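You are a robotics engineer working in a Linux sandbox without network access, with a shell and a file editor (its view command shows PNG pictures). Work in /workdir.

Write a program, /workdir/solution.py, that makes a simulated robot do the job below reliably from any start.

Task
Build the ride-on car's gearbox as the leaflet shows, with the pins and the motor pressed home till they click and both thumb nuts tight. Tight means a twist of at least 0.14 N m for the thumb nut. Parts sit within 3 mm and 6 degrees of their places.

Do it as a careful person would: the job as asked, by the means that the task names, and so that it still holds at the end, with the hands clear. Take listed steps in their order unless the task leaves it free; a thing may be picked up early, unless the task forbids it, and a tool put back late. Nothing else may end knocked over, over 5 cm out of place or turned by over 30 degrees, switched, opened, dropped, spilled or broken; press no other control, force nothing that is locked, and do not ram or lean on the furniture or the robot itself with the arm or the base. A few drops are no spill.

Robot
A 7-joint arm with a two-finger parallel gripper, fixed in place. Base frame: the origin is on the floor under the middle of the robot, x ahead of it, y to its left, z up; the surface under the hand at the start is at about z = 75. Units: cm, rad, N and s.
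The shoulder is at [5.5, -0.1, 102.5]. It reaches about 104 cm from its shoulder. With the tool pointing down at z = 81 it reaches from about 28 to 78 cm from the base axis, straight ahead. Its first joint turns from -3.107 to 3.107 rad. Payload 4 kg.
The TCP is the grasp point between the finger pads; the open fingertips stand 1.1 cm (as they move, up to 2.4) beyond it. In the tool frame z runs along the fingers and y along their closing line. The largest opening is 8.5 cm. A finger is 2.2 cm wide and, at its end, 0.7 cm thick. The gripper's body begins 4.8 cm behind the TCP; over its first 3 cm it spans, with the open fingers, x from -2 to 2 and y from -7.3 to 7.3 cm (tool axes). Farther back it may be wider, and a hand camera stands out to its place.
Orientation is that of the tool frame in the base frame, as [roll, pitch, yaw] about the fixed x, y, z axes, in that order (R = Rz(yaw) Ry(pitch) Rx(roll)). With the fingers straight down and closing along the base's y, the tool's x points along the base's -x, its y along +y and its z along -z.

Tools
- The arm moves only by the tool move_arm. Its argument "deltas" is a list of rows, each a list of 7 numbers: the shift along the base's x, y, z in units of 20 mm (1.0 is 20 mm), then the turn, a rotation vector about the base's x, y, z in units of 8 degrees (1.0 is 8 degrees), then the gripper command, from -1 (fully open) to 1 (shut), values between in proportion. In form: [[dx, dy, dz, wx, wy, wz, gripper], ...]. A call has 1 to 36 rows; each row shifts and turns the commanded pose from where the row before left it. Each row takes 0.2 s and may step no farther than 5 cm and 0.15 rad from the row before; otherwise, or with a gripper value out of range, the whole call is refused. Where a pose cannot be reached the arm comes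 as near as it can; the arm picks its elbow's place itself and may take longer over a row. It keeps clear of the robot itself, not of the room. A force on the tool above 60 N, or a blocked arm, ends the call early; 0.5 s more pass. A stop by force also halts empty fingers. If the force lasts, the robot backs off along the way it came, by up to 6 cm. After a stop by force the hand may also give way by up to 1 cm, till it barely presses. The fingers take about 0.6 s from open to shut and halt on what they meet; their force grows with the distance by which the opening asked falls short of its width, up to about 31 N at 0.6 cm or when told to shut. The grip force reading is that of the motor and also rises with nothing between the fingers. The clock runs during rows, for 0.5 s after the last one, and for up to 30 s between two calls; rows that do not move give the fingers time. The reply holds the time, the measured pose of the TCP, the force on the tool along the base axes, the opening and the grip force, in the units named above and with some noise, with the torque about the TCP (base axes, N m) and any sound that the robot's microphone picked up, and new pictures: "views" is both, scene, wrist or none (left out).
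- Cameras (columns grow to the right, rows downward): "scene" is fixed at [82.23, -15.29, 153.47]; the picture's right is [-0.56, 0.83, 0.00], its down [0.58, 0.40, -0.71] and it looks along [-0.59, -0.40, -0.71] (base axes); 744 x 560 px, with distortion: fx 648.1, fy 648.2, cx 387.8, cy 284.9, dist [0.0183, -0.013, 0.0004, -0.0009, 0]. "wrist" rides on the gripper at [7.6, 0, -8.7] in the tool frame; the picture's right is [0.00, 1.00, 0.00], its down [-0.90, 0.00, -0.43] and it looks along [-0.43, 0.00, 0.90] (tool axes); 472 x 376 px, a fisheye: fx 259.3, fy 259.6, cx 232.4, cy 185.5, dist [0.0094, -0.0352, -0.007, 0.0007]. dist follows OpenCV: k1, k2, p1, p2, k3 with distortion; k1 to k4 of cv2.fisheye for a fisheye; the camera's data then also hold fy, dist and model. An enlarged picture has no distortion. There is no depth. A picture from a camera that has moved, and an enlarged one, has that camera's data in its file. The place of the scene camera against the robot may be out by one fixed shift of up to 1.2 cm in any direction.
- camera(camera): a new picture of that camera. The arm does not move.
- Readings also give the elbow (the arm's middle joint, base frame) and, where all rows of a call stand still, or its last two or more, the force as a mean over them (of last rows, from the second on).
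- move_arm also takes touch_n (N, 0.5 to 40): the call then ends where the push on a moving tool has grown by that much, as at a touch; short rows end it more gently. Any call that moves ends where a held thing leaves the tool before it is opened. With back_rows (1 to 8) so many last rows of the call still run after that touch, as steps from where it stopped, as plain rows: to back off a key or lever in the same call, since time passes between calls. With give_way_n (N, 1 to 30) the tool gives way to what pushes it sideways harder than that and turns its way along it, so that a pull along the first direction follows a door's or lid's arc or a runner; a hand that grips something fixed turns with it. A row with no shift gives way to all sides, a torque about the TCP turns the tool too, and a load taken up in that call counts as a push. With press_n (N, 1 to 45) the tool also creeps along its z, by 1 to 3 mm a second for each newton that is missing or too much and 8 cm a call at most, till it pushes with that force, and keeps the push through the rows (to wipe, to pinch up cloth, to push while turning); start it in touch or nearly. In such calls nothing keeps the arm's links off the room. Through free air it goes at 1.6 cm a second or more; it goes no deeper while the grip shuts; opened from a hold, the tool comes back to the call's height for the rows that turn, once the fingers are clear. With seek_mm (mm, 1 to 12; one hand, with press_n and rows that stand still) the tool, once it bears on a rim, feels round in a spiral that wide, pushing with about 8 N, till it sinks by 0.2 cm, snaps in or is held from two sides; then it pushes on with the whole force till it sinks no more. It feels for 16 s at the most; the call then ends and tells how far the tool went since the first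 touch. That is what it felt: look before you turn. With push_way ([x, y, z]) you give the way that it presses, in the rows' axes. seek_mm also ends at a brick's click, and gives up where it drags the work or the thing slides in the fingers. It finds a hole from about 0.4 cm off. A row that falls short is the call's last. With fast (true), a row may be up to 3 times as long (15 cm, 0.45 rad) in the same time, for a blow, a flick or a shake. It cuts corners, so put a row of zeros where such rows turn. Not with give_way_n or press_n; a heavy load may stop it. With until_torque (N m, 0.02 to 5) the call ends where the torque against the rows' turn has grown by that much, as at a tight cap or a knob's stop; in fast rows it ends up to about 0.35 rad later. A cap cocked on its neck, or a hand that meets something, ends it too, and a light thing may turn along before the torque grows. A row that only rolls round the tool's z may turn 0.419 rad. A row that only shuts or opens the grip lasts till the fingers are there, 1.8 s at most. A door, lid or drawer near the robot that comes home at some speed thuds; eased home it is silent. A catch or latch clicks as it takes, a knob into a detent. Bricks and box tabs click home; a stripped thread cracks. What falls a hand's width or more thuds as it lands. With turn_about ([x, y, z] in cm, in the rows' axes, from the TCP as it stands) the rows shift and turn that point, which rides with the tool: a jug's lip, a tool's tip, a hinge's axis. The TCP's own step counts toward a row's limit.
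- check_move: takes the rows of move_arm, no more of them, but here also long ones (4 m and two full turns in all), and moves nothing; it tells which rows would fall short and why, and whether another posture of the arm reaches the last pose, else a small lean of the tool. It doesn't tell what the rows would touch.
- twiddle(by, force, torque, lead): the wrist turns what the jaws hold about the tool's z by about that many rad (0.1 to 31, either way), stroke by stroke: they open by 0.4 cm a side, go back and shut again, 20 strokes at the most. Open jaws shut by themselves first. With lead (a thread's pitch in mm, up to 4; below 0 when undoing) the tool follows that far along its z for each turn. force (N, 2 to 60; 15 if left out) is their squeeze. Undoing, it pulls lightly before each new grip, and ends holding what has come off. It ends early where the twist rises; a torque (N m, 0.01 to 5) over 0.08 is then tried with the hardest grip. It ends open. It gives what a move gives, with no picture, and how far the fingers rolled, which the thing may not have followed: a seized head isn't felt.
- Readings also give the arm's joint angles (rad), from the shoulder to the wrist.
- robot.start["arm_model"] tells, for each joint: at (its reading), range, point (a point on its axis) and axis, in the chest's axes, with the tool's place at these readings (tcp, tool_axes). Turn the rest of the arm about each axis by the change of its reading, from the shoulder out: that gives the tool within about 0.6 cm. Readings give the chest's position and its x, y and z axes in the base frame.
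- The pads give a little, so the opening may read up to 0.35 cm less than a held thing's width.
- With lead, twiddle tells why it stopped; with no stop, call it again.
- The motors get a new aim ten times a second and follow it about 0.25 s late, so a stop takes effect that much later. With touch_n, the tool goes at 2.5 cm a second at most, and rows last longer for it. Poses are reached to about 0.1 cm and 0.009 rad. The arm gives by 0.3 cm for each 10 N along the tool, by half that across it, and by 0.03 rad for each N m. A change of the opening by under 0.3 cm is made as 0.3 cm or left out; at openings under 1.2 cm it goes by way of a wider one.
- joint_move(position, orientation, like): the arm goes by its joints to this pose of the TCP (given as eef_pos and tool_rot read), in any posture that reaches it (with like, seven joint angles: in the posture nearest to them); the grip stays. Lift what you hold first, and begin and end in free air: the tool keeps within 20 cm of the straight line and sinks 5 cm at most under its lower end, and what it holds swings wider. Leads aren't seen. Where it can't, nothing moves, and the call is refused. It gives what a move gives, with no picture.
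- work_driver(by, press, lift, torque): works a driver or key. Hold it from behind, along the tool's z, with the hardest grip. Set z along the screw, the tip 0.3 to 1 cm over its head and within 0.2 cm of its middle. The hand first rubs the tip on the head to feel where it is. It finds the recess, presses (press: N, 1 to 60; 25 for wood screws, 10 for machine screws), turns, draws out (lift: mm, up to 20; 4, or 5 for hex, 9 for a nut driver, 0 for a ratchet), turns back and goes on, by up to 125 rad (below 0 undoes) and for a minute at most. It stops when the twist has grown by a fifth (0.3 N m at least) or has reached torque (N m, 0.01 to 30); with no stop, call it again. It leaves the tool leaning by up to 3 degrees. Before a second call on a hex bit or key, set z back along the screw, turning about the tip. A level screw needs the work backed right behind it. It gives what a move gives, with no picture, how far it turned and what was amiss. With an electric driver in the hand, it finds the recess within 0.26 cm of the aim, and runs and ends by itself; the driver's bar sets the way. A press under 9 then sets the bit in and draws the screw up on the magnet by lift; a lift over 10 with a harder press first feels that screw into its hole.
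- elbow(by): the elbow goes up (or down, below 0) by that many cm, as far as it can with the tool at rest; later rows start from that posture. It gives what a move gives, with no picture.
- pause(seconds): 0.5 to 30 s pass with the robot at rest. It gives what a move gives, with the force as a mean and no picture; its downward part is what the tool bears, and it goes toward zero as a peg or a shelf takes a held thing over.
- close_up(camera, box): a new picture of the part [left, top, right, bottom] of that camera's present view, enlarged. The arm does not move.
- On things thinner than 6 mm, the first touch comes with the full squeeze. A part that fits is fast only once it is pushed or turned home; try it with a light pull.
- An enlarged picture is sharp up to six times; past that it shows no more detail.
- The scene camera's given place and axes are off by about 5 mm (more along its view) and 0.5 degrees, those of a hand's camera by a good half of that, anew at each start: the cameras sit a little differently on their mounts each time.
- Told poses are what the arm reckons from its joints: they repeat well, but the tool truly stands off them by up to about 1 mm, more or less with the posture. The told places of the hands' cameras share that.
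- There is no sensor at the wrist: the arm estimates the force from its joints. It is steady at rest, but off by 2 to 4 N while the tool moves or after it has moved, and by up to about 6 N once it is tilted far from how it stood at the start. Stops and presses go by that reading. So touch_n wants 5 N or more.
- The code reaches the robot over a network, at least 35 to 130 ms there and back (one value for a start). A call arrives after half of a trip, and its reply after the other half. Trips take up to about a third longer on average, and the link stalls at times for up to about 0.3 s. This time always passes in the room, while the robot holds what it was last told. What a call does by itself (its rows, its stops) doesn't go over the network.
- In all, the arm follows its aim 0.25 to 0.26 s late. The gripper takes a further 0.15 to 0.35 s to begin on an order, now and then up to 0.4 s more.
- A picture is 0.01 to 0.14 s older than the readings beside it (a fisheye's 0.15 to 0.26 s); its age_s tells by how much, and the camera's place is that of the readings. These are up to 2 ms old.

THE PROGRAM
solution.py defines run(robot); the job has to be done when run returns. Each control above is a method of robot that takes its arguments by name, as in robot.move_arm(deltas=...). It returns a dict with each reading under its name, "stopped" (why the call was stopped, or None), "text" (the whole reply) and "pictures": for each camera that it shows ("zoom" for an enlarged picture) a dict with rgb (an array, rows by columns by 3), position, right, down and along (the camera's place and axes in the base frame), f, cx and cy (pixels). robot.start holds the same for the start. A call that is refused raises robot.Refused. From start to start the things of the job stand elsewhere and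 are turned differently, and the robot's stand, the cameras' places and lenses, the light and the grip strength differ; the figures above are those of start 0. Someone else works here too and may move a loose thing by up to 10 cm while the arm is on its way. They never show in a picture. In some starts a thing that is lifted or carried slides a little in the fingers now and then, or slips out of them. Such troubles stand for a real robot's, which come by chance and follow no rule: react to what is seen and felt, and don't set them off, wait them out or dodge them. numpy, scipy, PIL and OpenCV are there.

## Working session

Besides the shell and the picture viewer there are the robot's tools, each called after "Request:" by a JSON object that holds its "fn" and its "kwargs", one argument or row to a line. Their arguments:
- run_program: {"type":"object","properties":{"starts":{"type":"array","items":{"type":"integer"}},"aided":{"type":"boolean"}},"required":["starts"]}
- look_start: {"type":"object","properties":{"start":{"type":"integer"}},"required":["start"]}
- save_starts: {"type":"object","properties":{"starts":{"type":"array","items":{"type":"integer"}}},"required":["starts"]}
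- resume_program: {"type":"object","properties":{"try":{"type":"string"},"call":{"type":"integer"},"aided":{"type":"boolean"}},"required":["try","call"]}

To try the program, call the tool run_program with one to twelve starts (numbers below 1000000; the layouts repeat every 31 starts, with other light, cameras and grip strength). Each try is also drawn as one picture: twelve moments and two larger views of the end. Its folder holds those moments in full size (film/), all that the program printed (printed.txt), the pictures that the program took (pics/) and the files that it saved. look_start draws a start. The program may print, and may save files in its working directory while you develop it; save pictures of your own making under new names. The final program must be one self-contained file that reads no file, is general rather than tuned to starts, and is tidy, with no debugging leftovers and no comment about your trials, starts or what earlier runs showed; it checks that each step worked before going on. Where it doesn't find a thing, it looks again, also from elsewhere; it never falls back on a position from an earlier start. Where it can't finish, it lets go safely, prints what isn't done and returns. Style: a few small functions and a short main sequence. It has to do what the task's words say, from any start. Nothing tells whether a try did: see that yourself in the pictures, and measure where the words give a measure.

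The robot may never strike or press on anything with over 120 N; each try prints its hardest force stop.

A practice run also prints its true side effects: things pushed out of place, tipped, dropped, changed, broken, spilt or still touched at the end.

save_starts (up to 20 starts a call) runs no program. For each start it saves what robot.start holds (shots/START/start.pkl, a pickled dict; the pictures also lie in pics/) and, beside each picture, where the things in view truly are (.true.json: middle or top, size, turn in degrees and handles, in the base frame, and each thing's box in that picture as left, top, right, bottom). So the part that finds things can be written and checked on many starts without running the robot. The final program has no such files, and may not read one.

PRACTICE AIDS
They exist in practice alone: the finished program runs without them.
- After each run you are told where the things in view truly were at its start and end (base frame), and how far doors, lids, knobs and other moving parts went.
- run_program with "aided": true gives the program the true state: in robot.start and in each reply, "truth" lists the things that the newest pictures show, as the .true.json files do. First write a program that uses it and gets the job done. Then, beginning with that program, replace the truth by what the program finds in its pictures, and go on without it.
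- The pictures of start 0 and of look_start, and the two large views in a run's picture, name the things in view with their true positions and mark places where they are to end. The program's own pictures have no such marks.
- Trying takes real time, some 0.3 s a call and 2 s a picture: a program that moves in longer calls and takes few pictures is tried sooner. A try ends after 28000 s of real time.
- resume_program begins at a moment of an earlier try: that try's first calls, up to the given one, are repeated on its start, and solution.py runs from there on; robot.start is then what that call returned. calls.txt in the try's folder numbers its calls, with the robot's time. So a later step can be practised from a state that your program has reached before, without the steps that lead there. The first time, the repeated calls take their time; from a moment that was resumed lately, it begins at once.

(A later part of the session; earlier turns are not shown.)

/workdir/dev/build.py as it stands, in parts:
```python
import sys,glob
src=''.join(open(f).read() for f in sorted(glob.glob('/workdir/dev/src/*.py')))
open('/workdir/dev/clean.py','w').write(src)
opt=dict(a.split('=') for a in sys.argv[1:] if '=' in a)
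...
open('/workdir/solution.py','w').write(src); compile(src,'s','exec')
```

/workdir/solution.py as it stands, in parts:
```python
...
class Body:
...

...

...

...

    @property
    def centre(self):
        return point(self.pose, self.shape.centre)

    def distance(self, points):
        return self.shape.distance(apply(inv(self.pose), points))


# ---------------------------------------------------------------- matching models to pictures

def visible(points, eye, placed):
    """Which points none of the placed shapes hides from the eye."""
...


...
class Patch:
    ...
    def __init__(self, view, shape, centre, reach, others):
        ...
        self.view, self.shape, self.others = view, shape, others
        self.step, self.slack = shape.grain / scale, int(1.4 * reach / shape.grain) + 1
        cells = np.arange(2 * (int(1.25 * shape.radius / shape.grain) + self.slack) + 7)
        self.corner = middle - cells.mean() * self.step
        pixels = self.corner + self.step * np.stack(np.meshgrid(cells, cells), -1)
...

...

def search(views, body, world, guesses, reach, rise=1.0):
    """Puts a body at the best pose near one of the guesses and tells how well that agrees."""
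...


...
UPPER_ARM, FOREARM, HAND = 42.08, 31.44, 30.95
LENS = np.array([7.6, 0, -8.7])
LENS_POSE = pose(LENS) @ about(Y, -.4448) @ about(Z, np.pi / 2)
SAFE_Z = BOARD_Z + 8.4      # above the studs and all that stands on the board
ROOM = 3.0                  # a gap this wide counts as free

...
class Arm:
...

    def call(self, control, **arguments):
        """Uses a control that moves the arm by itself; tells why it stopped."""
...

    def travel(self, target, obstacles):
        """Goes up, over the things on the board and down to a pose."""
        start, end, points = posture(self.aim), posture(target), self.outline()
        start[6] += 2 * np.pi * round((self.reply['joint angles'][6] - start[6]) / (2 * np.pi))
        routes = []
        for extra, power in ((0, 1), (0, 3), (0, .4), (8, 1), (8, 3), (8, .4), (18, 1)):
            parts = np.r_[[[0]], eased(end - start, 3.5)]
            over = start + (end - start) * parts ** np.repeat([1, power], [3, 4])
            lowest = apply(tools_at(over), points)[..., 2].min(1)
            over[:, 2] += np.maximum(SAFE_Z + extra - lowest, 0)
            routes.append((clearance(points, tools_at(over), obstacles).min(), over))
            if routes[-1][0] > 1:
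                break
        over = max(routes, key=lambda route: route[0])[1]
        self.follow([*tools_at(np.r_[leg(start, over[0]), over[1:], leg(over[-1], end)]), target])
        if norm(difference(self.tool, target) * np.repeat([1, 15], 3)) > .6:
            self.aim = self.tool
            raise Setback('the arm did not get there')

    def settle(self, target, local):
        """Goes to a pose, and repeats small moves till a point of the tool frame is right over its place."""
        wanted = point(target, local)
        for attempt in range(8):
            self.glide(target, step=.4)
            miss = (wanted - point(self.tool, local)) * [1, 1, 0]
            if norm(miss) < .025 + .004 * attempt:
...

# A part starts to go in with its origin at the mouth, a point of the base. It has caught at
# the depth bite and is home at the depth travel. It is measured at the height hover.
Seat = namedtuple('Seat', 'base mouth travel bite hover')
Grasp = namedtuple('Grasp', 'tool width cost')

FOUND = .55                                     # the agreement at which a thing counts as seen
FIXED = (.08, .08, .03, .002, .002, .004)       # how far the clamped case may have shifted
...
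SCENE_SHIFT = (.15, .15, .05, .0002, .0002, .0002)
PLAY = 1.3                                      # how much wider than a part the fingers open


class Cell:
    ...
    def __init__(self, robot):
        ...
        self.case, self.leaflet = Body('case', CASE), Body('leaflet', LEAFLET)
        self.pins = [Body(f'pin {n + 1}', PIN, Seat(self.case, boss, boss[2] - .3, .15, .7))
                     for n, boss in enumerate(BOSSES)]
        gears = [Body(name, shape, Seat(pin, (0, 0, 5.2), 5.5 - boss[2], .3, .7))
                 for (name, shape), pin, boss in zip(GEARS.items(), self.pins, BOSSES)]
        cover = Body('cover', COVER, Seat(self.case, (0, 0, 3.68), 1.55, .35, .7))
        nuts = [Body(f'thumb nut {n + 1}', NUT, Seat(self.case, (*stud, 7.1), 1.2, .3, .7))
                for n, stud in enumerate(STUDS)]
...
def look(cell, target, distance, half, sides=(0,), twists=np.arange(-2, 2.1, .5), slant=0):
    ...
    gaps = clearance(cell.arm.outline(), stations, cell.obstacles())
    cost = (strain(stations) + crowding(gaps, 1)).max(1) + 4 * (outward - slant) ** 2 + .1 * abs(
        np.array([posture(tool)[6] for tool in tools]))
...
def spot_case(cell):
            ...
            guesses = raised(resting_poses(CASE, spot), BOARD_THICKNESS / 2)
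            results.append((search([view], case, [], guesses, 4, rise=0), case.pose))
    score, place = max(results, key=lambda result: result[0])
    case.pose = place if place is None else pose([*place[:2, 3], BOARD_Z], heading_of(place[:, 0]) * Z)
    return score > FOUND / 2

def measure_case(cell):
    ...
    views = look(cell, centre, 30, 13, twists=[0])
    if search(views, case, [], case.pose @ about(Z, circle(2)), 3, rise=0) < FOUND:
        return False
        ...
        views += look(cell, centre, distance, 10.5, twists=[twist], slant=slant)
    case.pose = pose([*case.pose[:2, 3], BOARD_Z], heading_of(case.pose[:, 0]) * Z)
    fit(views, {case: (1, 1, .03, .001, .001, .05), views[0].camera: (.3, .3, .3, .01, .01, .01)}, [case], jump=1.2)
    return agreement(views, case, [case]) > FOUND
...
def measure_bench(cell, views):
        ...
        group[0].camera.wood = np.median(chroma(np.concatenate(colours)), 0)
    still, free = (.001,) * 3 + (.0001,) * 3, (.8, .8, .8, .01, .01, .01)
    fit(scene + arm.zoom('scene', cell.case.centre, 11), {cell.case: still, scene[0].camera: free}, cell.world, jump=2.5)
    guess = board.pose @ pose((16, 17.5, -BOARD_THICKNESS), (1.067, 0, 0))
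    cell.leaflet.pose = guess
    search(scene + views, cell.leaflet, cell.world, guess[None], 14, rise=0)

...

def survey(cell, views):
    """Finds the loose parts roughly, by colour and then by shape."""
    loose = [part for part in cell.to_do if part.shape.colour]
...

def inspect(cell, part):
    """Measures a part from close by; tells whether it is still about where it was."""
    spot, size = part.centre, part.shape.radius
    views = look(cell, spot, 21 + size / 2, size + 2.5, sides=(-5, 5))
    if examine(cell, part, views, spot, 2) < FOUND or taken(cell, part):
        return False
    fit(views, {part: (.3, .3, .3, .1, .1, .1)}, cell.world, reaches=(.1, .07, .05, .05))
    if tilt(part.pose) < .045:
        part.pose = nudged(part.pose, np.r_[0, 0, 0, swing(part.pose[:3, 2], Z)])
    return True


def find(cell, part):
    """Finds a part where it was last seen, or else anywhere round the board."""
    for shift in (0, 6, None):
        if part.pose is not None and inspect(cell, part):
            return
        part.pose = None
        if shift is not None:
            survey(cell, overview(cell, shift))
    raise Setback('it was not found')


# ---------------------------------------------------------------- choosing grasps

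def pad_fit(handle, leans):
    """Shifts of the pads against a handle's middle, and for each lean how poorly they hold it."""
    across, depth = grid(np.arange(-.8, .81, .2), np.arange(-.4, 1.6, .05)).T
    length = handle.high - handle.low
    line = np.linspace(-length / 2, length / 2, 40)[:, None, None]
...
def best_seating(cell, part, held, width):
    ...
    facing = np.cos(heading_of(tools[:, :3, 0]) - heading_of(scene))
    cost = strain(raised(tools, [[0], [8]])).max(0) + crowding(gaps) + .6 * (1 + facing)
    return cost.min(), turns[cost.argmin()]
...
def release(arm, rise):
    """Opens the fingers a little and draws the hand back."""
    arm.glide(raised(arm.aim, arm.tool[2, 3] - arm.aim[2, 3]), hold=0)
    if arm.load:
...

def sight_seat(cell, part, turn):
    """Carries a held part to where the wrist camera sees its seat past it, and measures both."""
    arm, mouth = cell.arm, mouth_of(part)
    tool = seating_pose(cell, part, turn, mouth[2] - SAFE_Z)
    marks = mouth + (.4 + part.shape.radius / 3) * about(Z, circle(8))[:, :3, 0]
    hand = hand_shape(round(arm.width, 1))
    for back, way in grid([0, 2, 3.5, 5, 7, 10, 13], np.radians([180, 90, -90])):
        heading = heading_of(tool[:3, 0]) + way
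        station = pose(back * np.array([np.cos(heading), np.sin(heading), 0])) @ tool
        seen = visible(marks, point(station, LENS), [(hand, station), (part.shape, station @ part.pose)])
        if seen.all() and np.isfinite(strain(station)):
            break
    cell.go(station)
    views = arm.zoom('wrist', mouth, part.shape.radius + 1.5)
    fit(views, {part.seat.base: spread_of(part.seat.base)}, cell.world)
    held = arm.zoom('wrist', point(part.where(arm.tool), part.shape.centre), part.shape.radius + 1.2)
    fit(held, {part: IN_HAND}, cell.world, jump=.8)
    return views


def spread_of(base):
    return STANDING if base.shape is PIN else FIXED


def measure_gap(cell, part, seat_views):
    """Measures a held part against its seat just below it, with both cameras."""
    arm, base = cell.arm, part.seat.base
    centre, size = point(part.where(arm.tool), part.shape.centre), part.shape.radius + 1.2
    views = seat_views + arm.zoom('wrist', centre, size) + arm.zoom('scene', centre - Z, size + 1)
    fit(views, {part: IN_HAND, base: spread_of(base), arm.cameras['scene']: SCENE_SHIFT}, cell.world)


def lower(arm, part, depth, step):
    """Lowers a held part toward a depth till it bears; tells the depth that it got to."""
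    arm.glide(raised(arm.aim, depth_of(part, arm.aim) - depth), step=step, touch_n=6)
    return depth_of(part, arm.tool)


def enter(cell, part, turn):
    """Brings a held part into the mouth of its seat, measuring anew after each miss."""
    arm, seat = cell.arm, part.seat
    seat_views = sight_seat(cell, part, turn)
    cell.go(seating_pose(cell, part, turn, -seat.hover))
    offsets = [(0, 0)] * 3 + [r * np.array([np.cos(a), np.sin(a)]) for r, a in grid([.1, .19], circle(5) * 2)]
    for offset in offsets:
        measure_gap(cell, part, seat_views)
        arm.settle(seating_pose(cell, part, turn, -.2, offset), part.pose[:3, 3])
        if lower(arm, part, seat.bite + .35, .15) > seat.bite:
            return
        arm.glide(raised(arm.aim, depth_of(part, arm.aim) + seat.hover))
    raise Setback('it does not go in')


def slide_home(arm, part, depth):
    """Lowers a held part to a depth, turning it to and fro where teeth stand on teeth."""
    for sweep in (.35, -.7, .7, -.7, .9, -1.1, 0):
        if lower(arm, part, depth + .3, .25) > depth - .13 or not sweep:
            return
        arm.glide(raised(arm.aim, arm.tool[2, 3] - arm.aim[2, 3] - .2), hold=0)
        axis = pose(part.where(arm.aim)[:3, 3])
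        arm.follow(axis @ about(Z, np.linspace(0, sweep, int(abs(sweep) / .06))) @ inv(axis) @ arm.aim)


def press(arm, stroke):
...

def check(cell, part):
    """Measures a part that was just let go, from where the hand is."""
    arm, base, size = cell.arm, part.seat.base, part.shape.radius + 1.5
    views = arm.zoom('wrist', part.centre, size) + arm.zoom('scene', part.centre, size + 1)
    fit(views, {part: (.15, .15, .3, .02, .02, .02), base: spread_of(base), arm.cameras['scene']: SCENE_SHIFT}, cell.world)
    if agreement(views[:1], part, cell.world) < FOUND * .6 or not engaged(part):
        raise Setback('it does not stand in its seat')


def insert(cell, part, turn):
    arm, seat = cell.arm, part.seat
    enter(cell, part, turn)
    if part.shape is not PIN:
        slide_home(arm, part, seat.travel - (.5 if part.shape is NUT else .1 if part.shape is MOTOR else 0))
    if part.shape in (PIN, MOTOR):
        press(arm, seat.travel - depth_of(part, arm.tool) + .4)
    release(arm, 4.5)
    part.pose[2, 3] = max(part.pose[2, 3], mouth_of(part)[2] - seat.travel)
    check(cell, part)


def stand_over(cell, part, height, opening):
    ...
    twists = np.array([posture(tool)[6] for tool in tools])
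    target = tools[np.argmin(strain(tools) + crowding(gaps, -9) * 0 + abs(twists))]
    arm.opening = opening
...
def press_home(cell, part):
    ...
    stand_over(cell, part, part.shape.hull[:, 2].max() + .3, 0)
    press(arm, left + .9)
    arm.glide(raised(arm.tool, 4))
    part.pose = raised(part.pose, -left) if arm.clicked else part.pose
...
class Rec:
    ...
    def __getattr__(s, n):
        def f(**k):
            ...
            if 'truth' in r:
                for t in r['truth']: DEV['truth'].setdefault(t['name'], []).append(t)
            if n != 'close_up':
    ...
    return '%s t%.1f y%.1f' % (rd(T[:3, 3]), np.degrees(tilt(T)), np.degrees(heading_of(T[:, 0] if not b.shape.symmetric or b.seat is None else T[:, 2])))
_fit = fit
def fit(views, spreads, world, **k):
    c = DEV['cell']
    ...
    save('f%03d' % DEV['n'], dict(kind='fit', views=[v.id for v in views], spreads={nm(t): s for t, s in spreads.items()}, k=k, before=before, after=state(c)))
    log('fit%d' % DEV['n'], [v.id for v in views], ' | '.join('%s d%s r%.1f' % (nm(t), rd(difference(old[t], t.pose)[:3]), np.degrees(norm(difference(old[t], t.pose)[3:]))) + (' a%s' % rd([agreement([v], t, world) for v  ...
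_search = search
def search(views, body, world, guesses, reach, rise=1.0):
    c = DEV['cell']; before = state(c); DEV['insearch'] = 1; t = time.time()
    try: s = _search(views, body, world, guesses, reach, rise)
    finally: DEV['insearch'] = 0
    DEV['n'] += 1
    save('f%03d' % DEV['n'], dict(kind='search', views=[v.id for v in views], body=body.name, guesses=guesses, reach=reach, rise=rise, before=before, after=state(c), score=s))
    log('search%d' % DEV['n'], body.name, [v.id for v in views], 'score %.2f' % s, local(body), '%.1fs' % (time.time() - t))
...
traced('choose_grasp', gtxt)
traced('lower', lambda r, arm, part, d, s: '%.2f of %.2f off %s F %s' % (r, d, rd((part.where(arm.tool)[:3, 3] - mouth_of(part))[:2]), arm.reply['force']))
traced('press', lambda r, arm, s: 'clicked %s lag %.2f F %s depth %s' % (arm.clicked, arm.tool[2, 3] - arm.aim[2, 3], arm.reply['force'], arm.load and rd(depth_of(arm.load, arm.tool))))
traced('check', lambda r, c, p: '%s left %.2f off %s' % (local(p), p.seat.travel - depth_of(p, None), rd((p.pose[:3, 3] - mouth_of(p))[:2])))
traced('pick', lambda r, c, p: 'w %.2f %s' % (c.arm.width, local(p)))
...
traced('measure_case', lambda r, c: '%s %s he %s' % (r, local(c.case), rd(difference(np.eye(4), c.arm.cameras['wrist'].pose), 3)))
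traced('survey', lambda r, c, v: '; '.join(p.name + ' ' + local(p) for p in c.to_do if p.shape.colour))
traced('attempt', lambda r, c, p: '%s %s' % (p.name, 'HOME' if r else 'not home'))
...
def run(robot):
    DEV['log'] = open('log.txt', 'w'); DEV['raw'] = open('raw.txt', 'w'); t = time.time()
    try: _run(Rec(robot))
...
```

View /tmp/v.png

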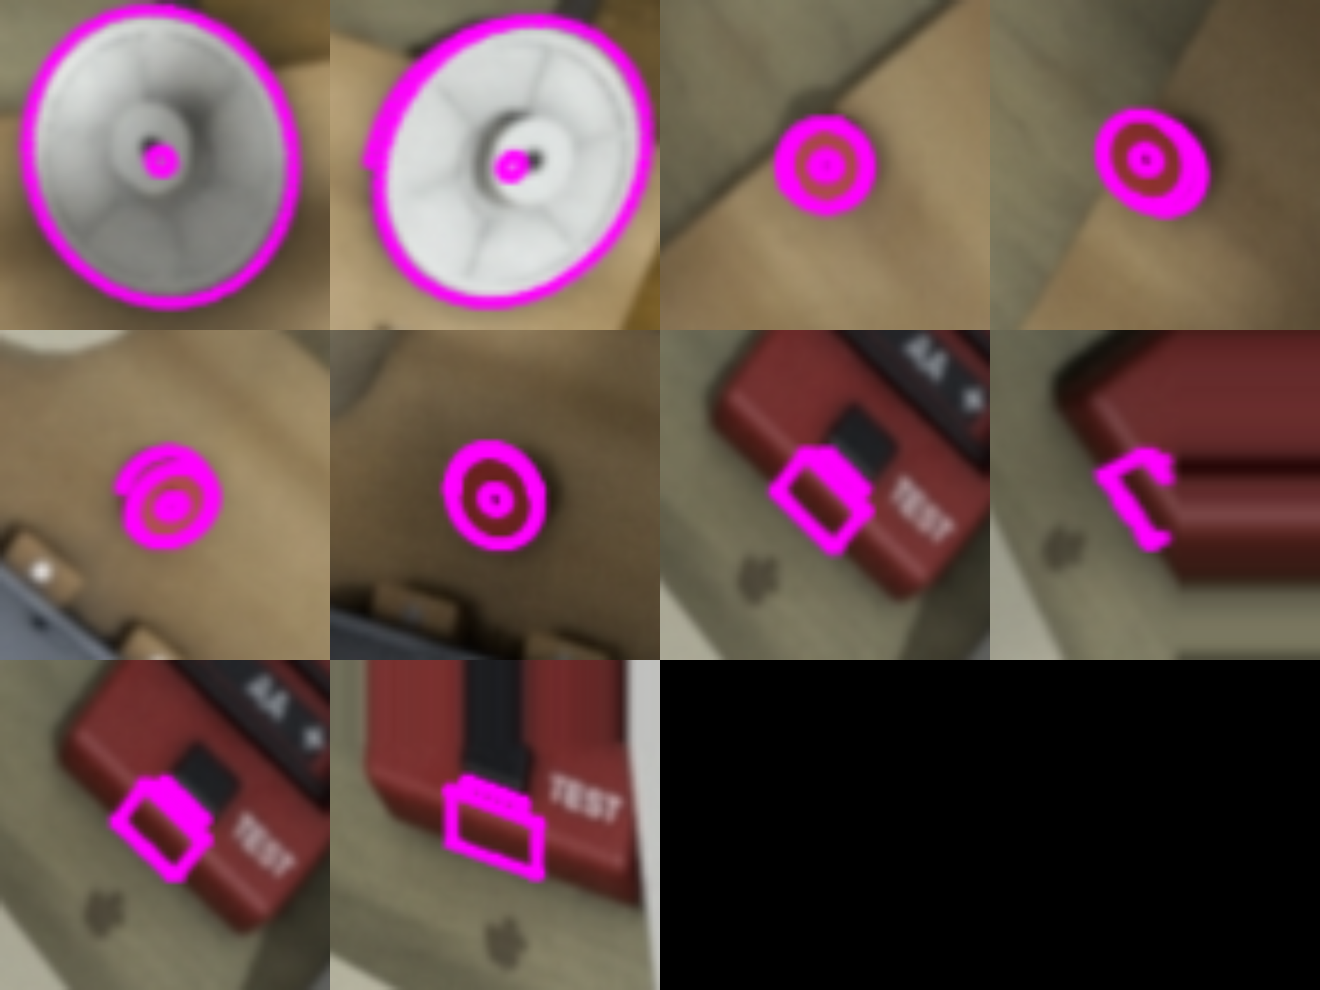

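```bash
cd /workdir && python3 - <<'E'
import sys; sys.path.insert(0,'dev')
from sub import *
sub(A,"LENS = np.array([7.6, 0, -8.7])","LENS = np.array([7.63, 0, -8.68])")
sub(V,"""        self.step, self.slack = shape.grain / scale, int(1.4 * reach / shape.grain) + 1
        cells = np.arange(2 * (int(1.25 * shape.radius / shape.grain) + self.slack) + 7)
""","""        self.grain = max(shape.grain, scale)
        self.step, self.slack = self.grain / scale, int(1.3 * reach / self.grain) + 1
        cells = np.arange(2 * (int(1.25 * shape.radius / self.grain) + self.slack) + 7)
""")
func(V,'search','''def search(views, body, world, guesses, reach, rise=0, spread=LOOSE, axes=np.eye(3)):
    """Puts a body at the best pose near one of the guesses and tells how well that agrees.

    The guesses are shifted by up to reach along the first two axes, and by up to rise along the third.
    """
    shape, others = body.shape, [b for b in world if b is not body]
    centre = point(guesses, shape.centre).mean(0)
    patches = [Patch(view, shape, centre, np.hypot(reach, rise) + 1, others) for view in views]
    grain = min(patch.grain for patch in patches)
    level = np.arange(-reach, reach + 1e-6, grain * 1.3)
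    shifts = grid(level, level, np.linspace(-rise, rise, 2 * round(rise / grain / 3) + 1)) @ axes.T
    cells = [np.clip(p.cells(centre + shifts) - p.cells(centre) + p.slack, 0, 2 * p.slack).T for p in patches]
    peaks = []
    for guess in guesses:
        total = sum(patch.scores(guess)[y, x] for patch, (x, y) in zip(patches, cells))
        peaks.append((total.max(), pose(shifts[total.argmax()]) @ guess))
    tried, results = [], []
    for _, place in sorted(peaks, key=lambda peak: -peak[0]):
        axis = place[:3, 2 if shape.symmetric else 0]
        if len(tried) < 5 and all(axis @ other < .9 for other in tried):
            tried.append(axis)
            body.pose = inv(body.frame(views[0].tool)) @ place
            fit(views, {body: spread}, world, reaches=grain * np.array([3, 2, 1.5, 1, .7]))
            results.append((np.mean([patch.score(body.where(views[0].tool)) for patch in patches]), body.pose))
    score, body.pose = max(results, key=lambda result: result[0])
    return score


def straighten(views, body, world):
    """Stands a body upright if the pictures bear that out about as well as its lean."""
    leaning, score = body.pose, agreement(views, body, world)
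    top = pose(point(leaning, body.shape.hull[:, 2].max() * Z))
    body.pose = top @ pose(turn=swing(leaning[:3, 2], Z)) @ inv(top) @ leaning
    fit(views, {body: (.3, .3, .3, .002, .002, .05)}, world)
    if agreement(views, body, world) < .93 * score:
        body.pose = leaning
''')
sub(V,"""def visible(""","""# Spreads: how far a pose may be off, as three shifts and three turns.
LOOSE = (1, 1, 1, .3, .3, .3)
LEVEL = (1, 1, .03, .001, .001, .1)
FIXED = (.08, .08, .03, .002, .002, .004)
STANDING = (.12, .12, .04, .01, .01, .01)
IN_HAND = (.15, .04, .12, .008, .03, .008)
SCENE_SHIFT = (.15, .15, .05, .0002, .0002, .0002)
STILL = (1e-4,) * 6
FOUND = .55     # the agreement at which a thing counts as seen


def visible(""")
s=open(J).read(); i=s.index("FOUND = .55"); j=s.index("PLAY = 1.3"); open(J,'w').write(s[:i]+s[j:])
sub(J,"PLAY = 1.3                                      # how much wider than a part the fingers open",
"""PLAY = 1.3      # how much wider than a part the fingers open
MISSES = [(0, 0)] * 3 + [(r * np.cos(a), r * np.sin(a)) for r, a in grid([.1, .18], 2 * circle(5))]""")
sub(J,"search([view], case, [], guesses, 4, rise=0)","search([view], case, [], guesses, 4, spread=LEVEL)")
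sub(J,"circle(2)), 3, rise=0) < FOUND","circle(2)), 3, spread=LEVEL) < FOUND")
sub(J,"""    case.pose = pose([*case.pose[:2, 3], BOARD_Z], heading_of(case.pose[:, 0]) * Z)
    fit(views, {case: (1, 1, .03, .001, .001, .05), views""","""    fit(views, {case: LEVEL, views""")
sub(J,"""    still, free = (.001,) * 3 + (.0001,) * 3, (.8, .8, .8, .01, .01, .01)
    fit(scene + arm.zoom('scene', cell.case.centre, 11), {cell.case: still, scene[0].camera: free}, cell.world, jump=2.5)
""","""    fit(scene + arm.zoom('scene', cell.case.centre, 11),
        {cell.case: STILL, scene[0].camera: (.8, .8, .8, .01, .01, .01)}, cell.world, jump=2.5)
""")
sub(J,"guess[None], 14, rise=0)","guess[None], 14, spread=(3, 3, .3, .05, .02, .05))")
sub(J,"""    score, place = max(results, key=lambda result: result[0])
    case.pose = place if place is None else pose([*place[:2, 3], BOARD_Z], heading_of(place[:, 0]) * Z)
""","""    score, case.pose = max(results, key=lambda result: result[0])
""")
sub(J,"4 * (outward - slant) ** 2","4 * (outward - slant) ** 2")
func(J,'survey','''def survey(cell, views, parts, wrong=()):
    """Finds loose parts roughly, by colour and then by shape, away from spots that proved wrong."""
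    for part in parts:
        part.pose = None
    for part in parts:
        spots, results = list(wrong), [(FOUND / 2, None)]
        spots += [body.centre for body in cell.world if body.shape is part.shape]
        blobs = [blob for view in views for blob in colour_spots(
            view, part.shape, cell.board.pose, ((-48, 48), (-24, 26)), 4)]
        for strength, spot in sorted(blobs, key=lambda blob: -blob[0]):
            fresh = all(norm((spot - other)[:2]) > max(2, part.shape.radius) for other in spots)
            if fresh and len(results) < 5 and max(score for score, _ in results) < 1.2 + 2 * strength:
                spots.append(spot)
                near = sorted(views, key=lambda view: norm(view.project(spot)[0] - view.size / 2))[:2]
                near = [view for view in near if view.covers(view.project(spot)[0], 0).all()]
                score = examine(cell, part, near, spot, 2 + part.shape.radius / 3)
                results.append((0 if taken(cell, part) else score + 2 * strength, part.pose))
        part.pose = max(results, key=lambda result: result[0])[1]
''')
func(J,'inspect','''def inspect(cell, part):
    """Measures a part from close by; tells whether it is still about where it was."""
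    spot, size = part.centre, part.shape.radius
    views = look(cell, spot, 21 + size / 2, size + 2.5, sides=(-5, 5), slant=.25)
    if examine(cell, part, views, spot, 2) < FOUND or taken(cell, part):
        return False
    fit(views, {part: (.3, .3, .3, .1, .1, .1)}, cell.world, reaches=(.1, .07, .05, .05))
    if tilt(part.pose) < .2:
        straighten(views, part, cell.world)
    return True
''')
func(J,'find','''def find(cell, part):
    """Finds a part where it was last seen, or else anywhere round the board."""
    if part.pose is not None and inspect(cell, part):
        return
    for shift in (0, 6):
        part.pose, wrong = None, []
        views = overview(cell, shift)
        for _ in range(3):
            survey(cell, views, [part], wrong)
            if part.pose is None:
                break
            wrong.append(part.centre)
            if inspect(cell, part):
                return
    part.pose = None
    raise Setback('it was not found')
''')
sub(J,"    survey(cell, views)\n","    survey(cell, views, [part for part in cell.parts if part.shape.colour])\n")
sub(J,"crowding(gaps) + .6 * (1 + facing)","crowding(gaps) + .8 * np.maximum(facing + .4, 0)")
sub(J,"""# A part starts to go in with its origin at the mouth, a point of the base. It has caught at
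# the depth bite and is home at the depth travel. It is measured at the height hover.
Seat = namedtuple('Seat', 'base mouth travel bite hover')""","""# A part starts to go in with its origin at the mouth, a point of the base. It is measured at
# the height hover, has caught at the depth bite, for which it may take some force, and is
# home at the depth travel.
Seat = namedtuple('Seat', 'base mouth travel bite hover force', defaults=(.3, .7, 5))""")
sub(J,"boss[2] - .3, .15, .7))","boss[2] - .3, .3, 1.3, 14))")
sub(J,"5.5 - boss[2], .3, .7))","5.5 - boss[2]))")
sub(J,"1.55, .35, .7))","1.55, .4))")
sub(J,"1.2, .3, .7))","1.2))")
func(J,'sight_seat','''def sight_seat(cell, part, turn):
    """Carries a held part to where the wrist camera sees its seat past it, and measures the seat."""
    arm, mouth = cell.arm, mouth_of(part)
    tool = seating_pose(cell, part, turn, mouth[2] - SAFE_Z)
    marks = mouth + (.4 + part.shape.radius / 3) * about(Z, circle(8))[:, :3, 0]
    hand = hand_shape(round(arm.width, 1))
    for back, way in grid([0, 2, 3.5, 5, 7, 10, 13], np.radians([180, 90, -90])):
        heading = heading_of(tool[:3, 0]) + way
        station = pose(back * np.array([np.cos(heading), np.sin(heading), 0])) @ tool
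        seen = visible(marks, point(station, LENS), [(hand, station), (part.shape, station @ part.pose)])
        if seen.all() and np.isfinite(strain(station)):
            break
    cell.go(station)
    views = arm.zoom('wrist', mouth, part.shape.radius + 1.5)
    fit(views, {part.seat.base: spread_of(part.seat.base)}, cell.world)
    measure_hold(cell, part, arm.zoom('wrist', point(part.where(arm.tool), part.shape.centre), part.shape.radius + 1.2))
    return views


def measure_hold(cell, part, views):
    """Measures how a part sits in the fingers; it may have slid or swung between the pads."""
    tool = cell.arm.tool
    fit(views, {part: IN_HAND}, cell.world)
    held, score = part.pose, agreement(views, part, cell.world)
    pads = pose((fingertip(cell.arm.width) - .6) * Z)
    guesses = tool @ pads @ about(Y, np.linspace(-.5, .5, 15)) @ inv(pads) @ held
    if search(views, part, cell.world, guesses, 1.2, spread=IN_HAND, axes=tool[:3, [0, 2, 1]]) < 1.25 * score:
        part.pose = held


def scene_view(cell, target, half):
    """The scene camera's picture round a point at the case, unless the arm hides the case."""
    views, camera = cell.arm.zoom('scene', target, half), cell.arm.cameras['scene']
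    before = camera.pose
    fit(views, {cell.case: STILL, camera: SCENE_SHIFT}, cell.world)
    if views and agreement(views, cell.case, cell.world) > .1:
        return views
    camera.pose = before
    return []
''')
func(J,'measure_gap','''def measure_gap(cell, part, seat_views):
    """Measures a held part against its seat just below it, with both cameras."""
    arm, base = cell.arm, part.seat.base
    centre, size = point(part.where(arm.tool), part.shape.centre), part.shape.radius + 1.2
    views = arm.zoom('wrist', centre, size) + scene_view(cell, centre - Z, size + 1.5)
    measure_hold(cell, part, views)
    fit(seat_views + views, {part: IN_HAND, cell.case: FIXED, base: spread_of(base),
                             arm.cameras['scene']: SCENE_SHIFT}, cell.world)


def dragging(cell, part):
    """Whether the case has come up with a part that was drawn back from its seat."""
    case, mouth = cell.case, mouth_of(part)
    views, resting = cell.arm.zoom('wrist', mouth, 7) + cell.arm.zoom('scene', mouth, 7), case.pose
    fit(views, {case: (.2, .2, .3, .05, .05, .02)}, cell.world, reaches=(.5, .4, .25, .15, .1))
    rise, case.pose = point(case.pose @ inv(resting), mouth)[2] - mouth[2], resting
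    return rise > .25
''')
func(J,'lower','''def push(arm, part, depth, force):
    """Lowers a held part in small steps till it is that deep, bears that force or clicks."""
    while depth_of(part, arm.tool) < depth and arm.bearing < force and not arm.clicked:
        arm.follow([raised(arm.aim, -.13)])
    return depth_of(part, arm.tool)
''')
func(J,'enter','''def enter(cell, part, turn):
    """Brings a held part into the mouth of its seat, measuring anew after each miss."""
    arm, seat = cell.arm, part.seat
    seat_views = sight_seat(cell, part, turn)
    for offset in MISSES:
        cell.go(seating_pose(cell, part, turn, -seat.hover))
        measure_gap(cell, part, seat_views)
        arm.settle(seating_pose(cell, part, turn, -seat.hover, offset), part.pose[:3, 3])
        if push(arm, part, seat.bite, seat.force) >= seat.bite or arm.clicked:
            return
        arm.glide(raised(arm.aim, arm.lag + .55), step=.3)
        if dragging(cell, part):
            arm.glide(raised(arm.aim, -.55), step=.3)
            return
    raise Setback('it does not go in')
''')
func(J,'slide_home','''def slide_home(arm, part, depth):
    """Lowers a held part to a depth, turning it to and fro where teeth stand on teeth."""
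    arm.glide(raised(arm.aim, min(0, depth_of(part, arm.aim) - depth + 1)), step=.3, touch_n=6)
    for sweep in (.35, -.7, .7, -.7, .9, -1.1, 0):
        if push(arm, part, depth + .05, 6) > depth - .15 or not sweep:
            return
        arm.glide(raised(arm.aim, arm.lag - .15), hold=0)
        axis = pose(part.where(arm.aim)[:3, 3])
        arm.follow(axis @ about(Z, np.linspace(0, sweep, int(abs(sweep) / .06))) @ inv(axis) @ arm.aim)
''')
func(J,'press','')
func(J,'insert','''def insert(cell, part, turn):
    arm, seat = cell.arm, part.seat
    enter(cell, part, turn)
    if part.shape is not PIN:
        slide_home(arm, part, seat.travel - (.55 if part.shape is NUT else .15 if part.shape is MOTOR else 0))
    if part.shape in (PIN, MOTOR):
        push(arm, part, seat.travel + .3, 18)
    release(arm, 4.5)
    part.pose[2, 3] = max(part.pose[2, 3], mouth_of(part)[2] - seat.travel)
    check(cell, part)
''')
func(J,'check','''def check(cell, part):
    """Measures a part that was just let go, from where the hand is."""
    arm, base, size = cell.arm, part.seat.base, part.shape.radius + 1.5
    views = arm.zoom('wrist', part.centre, size) + scene_view(cell, part.centre, size + 1.5)
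    fit(views, {part: (.15, .15, .3, .02, .02, .02), cell.case: FIXED, base: spread_of(base),
                arm.cameras['scene']: SCENE_SHIFT}, cell.world)
    if agreement(views[:1], part, cell.world) < FOUND * .6 or not engaged(part):
        raise Setback('it does not stand in its seat')
''')
sub(J,"    arm.glide(raised(arm.aim, arm.tool[2, 3] - arm.aim[2, 3]), hold=0)","    arm.glide(raised(arm.aim, arm.lag), hold=0)")
sub(J,"strain(tools) + crowding(gaps, -9) * 0 + abs(twists)","strain(tools) - 3 * np.minimum(gaps, 1) + abs(twists)")
sub(J,"""    press(arm, left + .9)
""","""    floor = arm.tool[2, 3] - left - .9
    while arm.tool[2, 3] > floor and arm.bearing < 28 and not arm.clicked:
        arm.follow([raised(arm.aim, -.13)])
""")
sub(A,"""    def call(self""","""    @property
    def lag(self):
        \"\"\"How far the tool stands above where it was told to go.\"\"\"
        return self.tool[2, 3] - self.aim[2, 3]

    @property
    def bearing(self):
        \"\"\"The force with which the tool bears down, by how much the arm gives.\"\"\"
        return self.lag / GIVE

    def call(self""")
sub(A,"ROOM = 3.0  ","GIVE = .06                  # cm for each N with which the tool bears down\nROOM = 3.0  ")
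sub(A,"""        start[6] += 2""","""        start[6] += 2""")
func(A,'travel','''    def travel(self, target, obstacles):
        """Goes to a pose: straight if it is close by, else up, over the things on the board and down."""
        if norm(difference(self.aim, target) * [1, 1, 0, 8, 8, 8]) < 1:
            self.glide(target)
        else:
            self.follow([*self.route(target, obstacles), target])
        if norm(difference(self.tool, target) * np.repeat([1, 15], 3)) > .6:
            self.aim = self.tool
            raise Setback('the arm did not get there')

    def route(self, target, obstacles):
        start, end, points = posture(self.aim), posture(target), self.outline()
        start[6] += 2 * np.pi * round((self.reply['joint angles'][6] - start[6]) / (2 * np.pi))
        routes = []
        for extra, power in ((0, 1), (0, 3), (0, .4), (8, 1), (8, 3), (8, .4), (18, 1)):
            parts = np.r_[[[0]], eased(end - start, 3.5)]
            over = start + (end - start) * parts ** np.repeat([1, power], [3, 4])
            lowest = apply(tools_at(over), points)[..., 2].min(1)
            over[:, 2] += np.maximum(SAFE_Z + extra - lowest, 0)
            routes.append((clearance(points, tools_at(over), obstacles).min(), over))
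            if routes[-1][0] > 1:
                break
        over = max(routes, key=lambda route: route[0])[1]
        return tools_at(np.r_[leg(start, over[0]), over[1:], leg(over[-1], end)])
''')
# hooks
s=open(H).read()
s=s.replace("def search(views, body, world, guesses, reach, rise=1.0):","def search(views, body, world, guesses, reach, rise=0, **k):").replace("_search(views, body, world, guesses, reach, rise)","_search(views, body, world, guesses, reach, rise, **k)").replace("rise=rise, before","rise=rise, k=k, before")
i=s.index("traced('lower'"); j=s.index("traced('check'")
s=s[:i]+"""traced('push', lambda r, arm, part, d, f: '%.2f of %.2f off %s lag %.2f F %s%s' % (r, d, rd((part.where(arm.tool)[:3, 3] - mouth_of(part))[:2]), arm.lag, arm.reply['force'], ' CLICK' * arm.clicked))
traced('dragging', lambda r, c, p: r)
traced('measure_gap', lambda r, c, p, v: local(p) + ' ' + truth(p))
traced('inspect', lambda r, c, p: '%s %s %s %s' % (r, p.name, local(p), truth(p)))
"""+s[j:]
s=s.replace("lambda r, c, v: '; '.join(p.name + ' ' + local(p) for p in c.to_do if p.shape.colour))","lambda r, c, v, ps, *a: '; '.join(p.name + ' ' + local(p) + ' ' + truth(p) for p in ps))")
s=s.replace("""                for t in r['truth']: DEV['truth'].setdefault(t['name'], []).append(t)""","""                for name in {t['name'] for t in r['truth']}: DEV['truth'][name] = (DEV['calls'], [t for t in r['truth'] if t['name'] == name])
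                print(DEV['calls'], [(t['name'], t.get('centre'), t.get('tilt'), t.get('yaw')) for t in r['truth']], file=DEV['tf'], flush=True)""")
s=s.replace("_fit = fit\n",'''def truth(b):
    c = DEV['cell']; key = ''.join(x for x in b.name if not x.isdigit()).strip(); T = [(n, t) for k, (n, ts) in DEV['truth'].items() if k.endswith(key) for t in ts if 'centre' in t]
    if not T or b.pose is None: return ''
    W = b.where(c.arm.tool); m = point(W, b.shape.centre); n, t = min(T, key=lambda x: norm(x[1]['centre'] - m))
    return 'ERR@%d %s tilt %.0f/%s' % (n, rd(m - t['centre'], 1), np.degrees(tilt(W)), t.get('tilt'))
_fit = fit
''').replace("DEV['raw'] = open('raw.txt', 'w');","DEV['raw'] = open('raw.txt', 'w'); DEV['tf'] = open('truth.txt', 'w');")
s=s.replace("rd((p.pose[:3, 3] - mouth_of(p))[:2])))","rd((p.pose[:3, 3] - mouth_of(p))[:2])) + ' ' + truth(p))")
s=s.replace("if isinstance(t, Body) and t.seat else","if isinstance(t, Body) and t.shape is not BOARD else")
open(H,'w').write(s)
E
python3 dev/build.py && python3 -m pyflakes solution.py 2>/dev/null | head
```

```text
(no output)
```

Request:
{"fn": "run_program", "kwargs": {
  "starts": [14],
  "aided": true
}}

```text
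start 14: the program ran to its end; ended at 1149 s after 554 calls; force stops 0; side effects: none; picture: runs/016_start14/film.png
truly, at the start (base frame, cm): output gear middle [4.0, -57.6, 77.4], turned 93.0 degrees; blue gear middle [33.4, -34.9, 77.7], turned 148.0 degrees; orange gear middle [-0.3, -43.3, 77.7], turned 63.0 degrees; green gear middle [17.0, -57.4, 77.6], turned -75.0 degrees; gearbox cover middle [47.2, -59.3, 78.8], turned -9.0 degrees; steel pin middle [58.2, -39.3, 79.0], turned 180.0 degrees; steel pin middle [54.8, -39.3, 79.0], turned 180.0 degrees; steel pin middle [51.4, -39.3, 79.0], turned 180.0 degrees; steel pin middle [48.0, -39.3, 79.0], turned 180.0 degrees; thumb nut middle [63.8, -43.4, 77.0], turned -102.0 degrees; thumb nut middle [34.6, -54.0, 77.0], turned -15.0 degrees; drive motor middle [11.4, -37.9, 79.7], turned 108.0 degrees; gearbox case middle [31.9, -45.5, 79.9], turned 180.0 degrees; gearbox job board middle [32.0, -45.5, 77.1], turned 180.0 degrees
truly, at the end (base frame, cm): output gear middle [36.5, -45.5, 78.6], turned 160.0 degrees; blue gear middle [32.6, -46.6, 78.9], turned 179.0 degrees; orange gear middle [30.0, -44.8, 79.9], turned 165.0 degrees; green gear middle [17.6, -56.9, 77.6], turned -78.0 degrees; gearbox cover middle [47.2, -59.3, 78.8], turned -9.0 degrees; steel pin middle [27.5, -46.0, 79.3], turned -157.0 degrees; steel pin middle [36.6, -45.5, 79.3], turned 136.0 degrees; thumb nut middle [63.8, -43.4, 77.0], turned -102.0 degrees; thumb nut middle [34.6, -54.0, 77.0], turned -15.0 degrees; drive motor middle [11.4, -37.9, 79.7], turned 108.0 degrees; toy gearbox leaflet middle [15.0, -73.0, 88.3], turned 180.0 degrees; gearbox case middle [31.9, -45.5, 79.9], turned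 180.0 degrees; gearbox job board middle [32.0, -45.5, 77.1], turned 180.0 degrees; test button middle [42.0, -70.0, 77.0], slid to -0.0 (shut 0.0, open 0.3); battery tester middle [42.0, -74.0, 76.5], turned 180.0 degrees; screwdriver middle [56.3, -64.3, 75.8], turned -160.0 degrees
truly, parts that move: test button slides from 0 (shut) to 3 (open) mm: -0 at the start, -0 to -0 on the way, -0 at the end
pin 1: the hand cannot get at it
pin 1: the hand cannot get at it
pin 1: the hand cannot get at it
pin 1: the hand cannot get at it
pin 1: the hand cannot get at it
pin 1: the hand cannot get at it
pin 2: the hand cannot get at it
pin 3: the hand cannot get at it
pin 3: the hand cannot get at it
pin 3: the hand cannot get at it
pin 4: the hand cannot get at it
green gear: the fingers missed it
green gear: the fingers met something
green gear: the fingers met something
green gear: the fingers met something
green gear: the fingers met something
green gear: the fingers met something
green gear: the fingers met something
Stopped: the green gear is not in place. Not done: green gear, cover, thumb nut 1, thumb nut 2, motor
```

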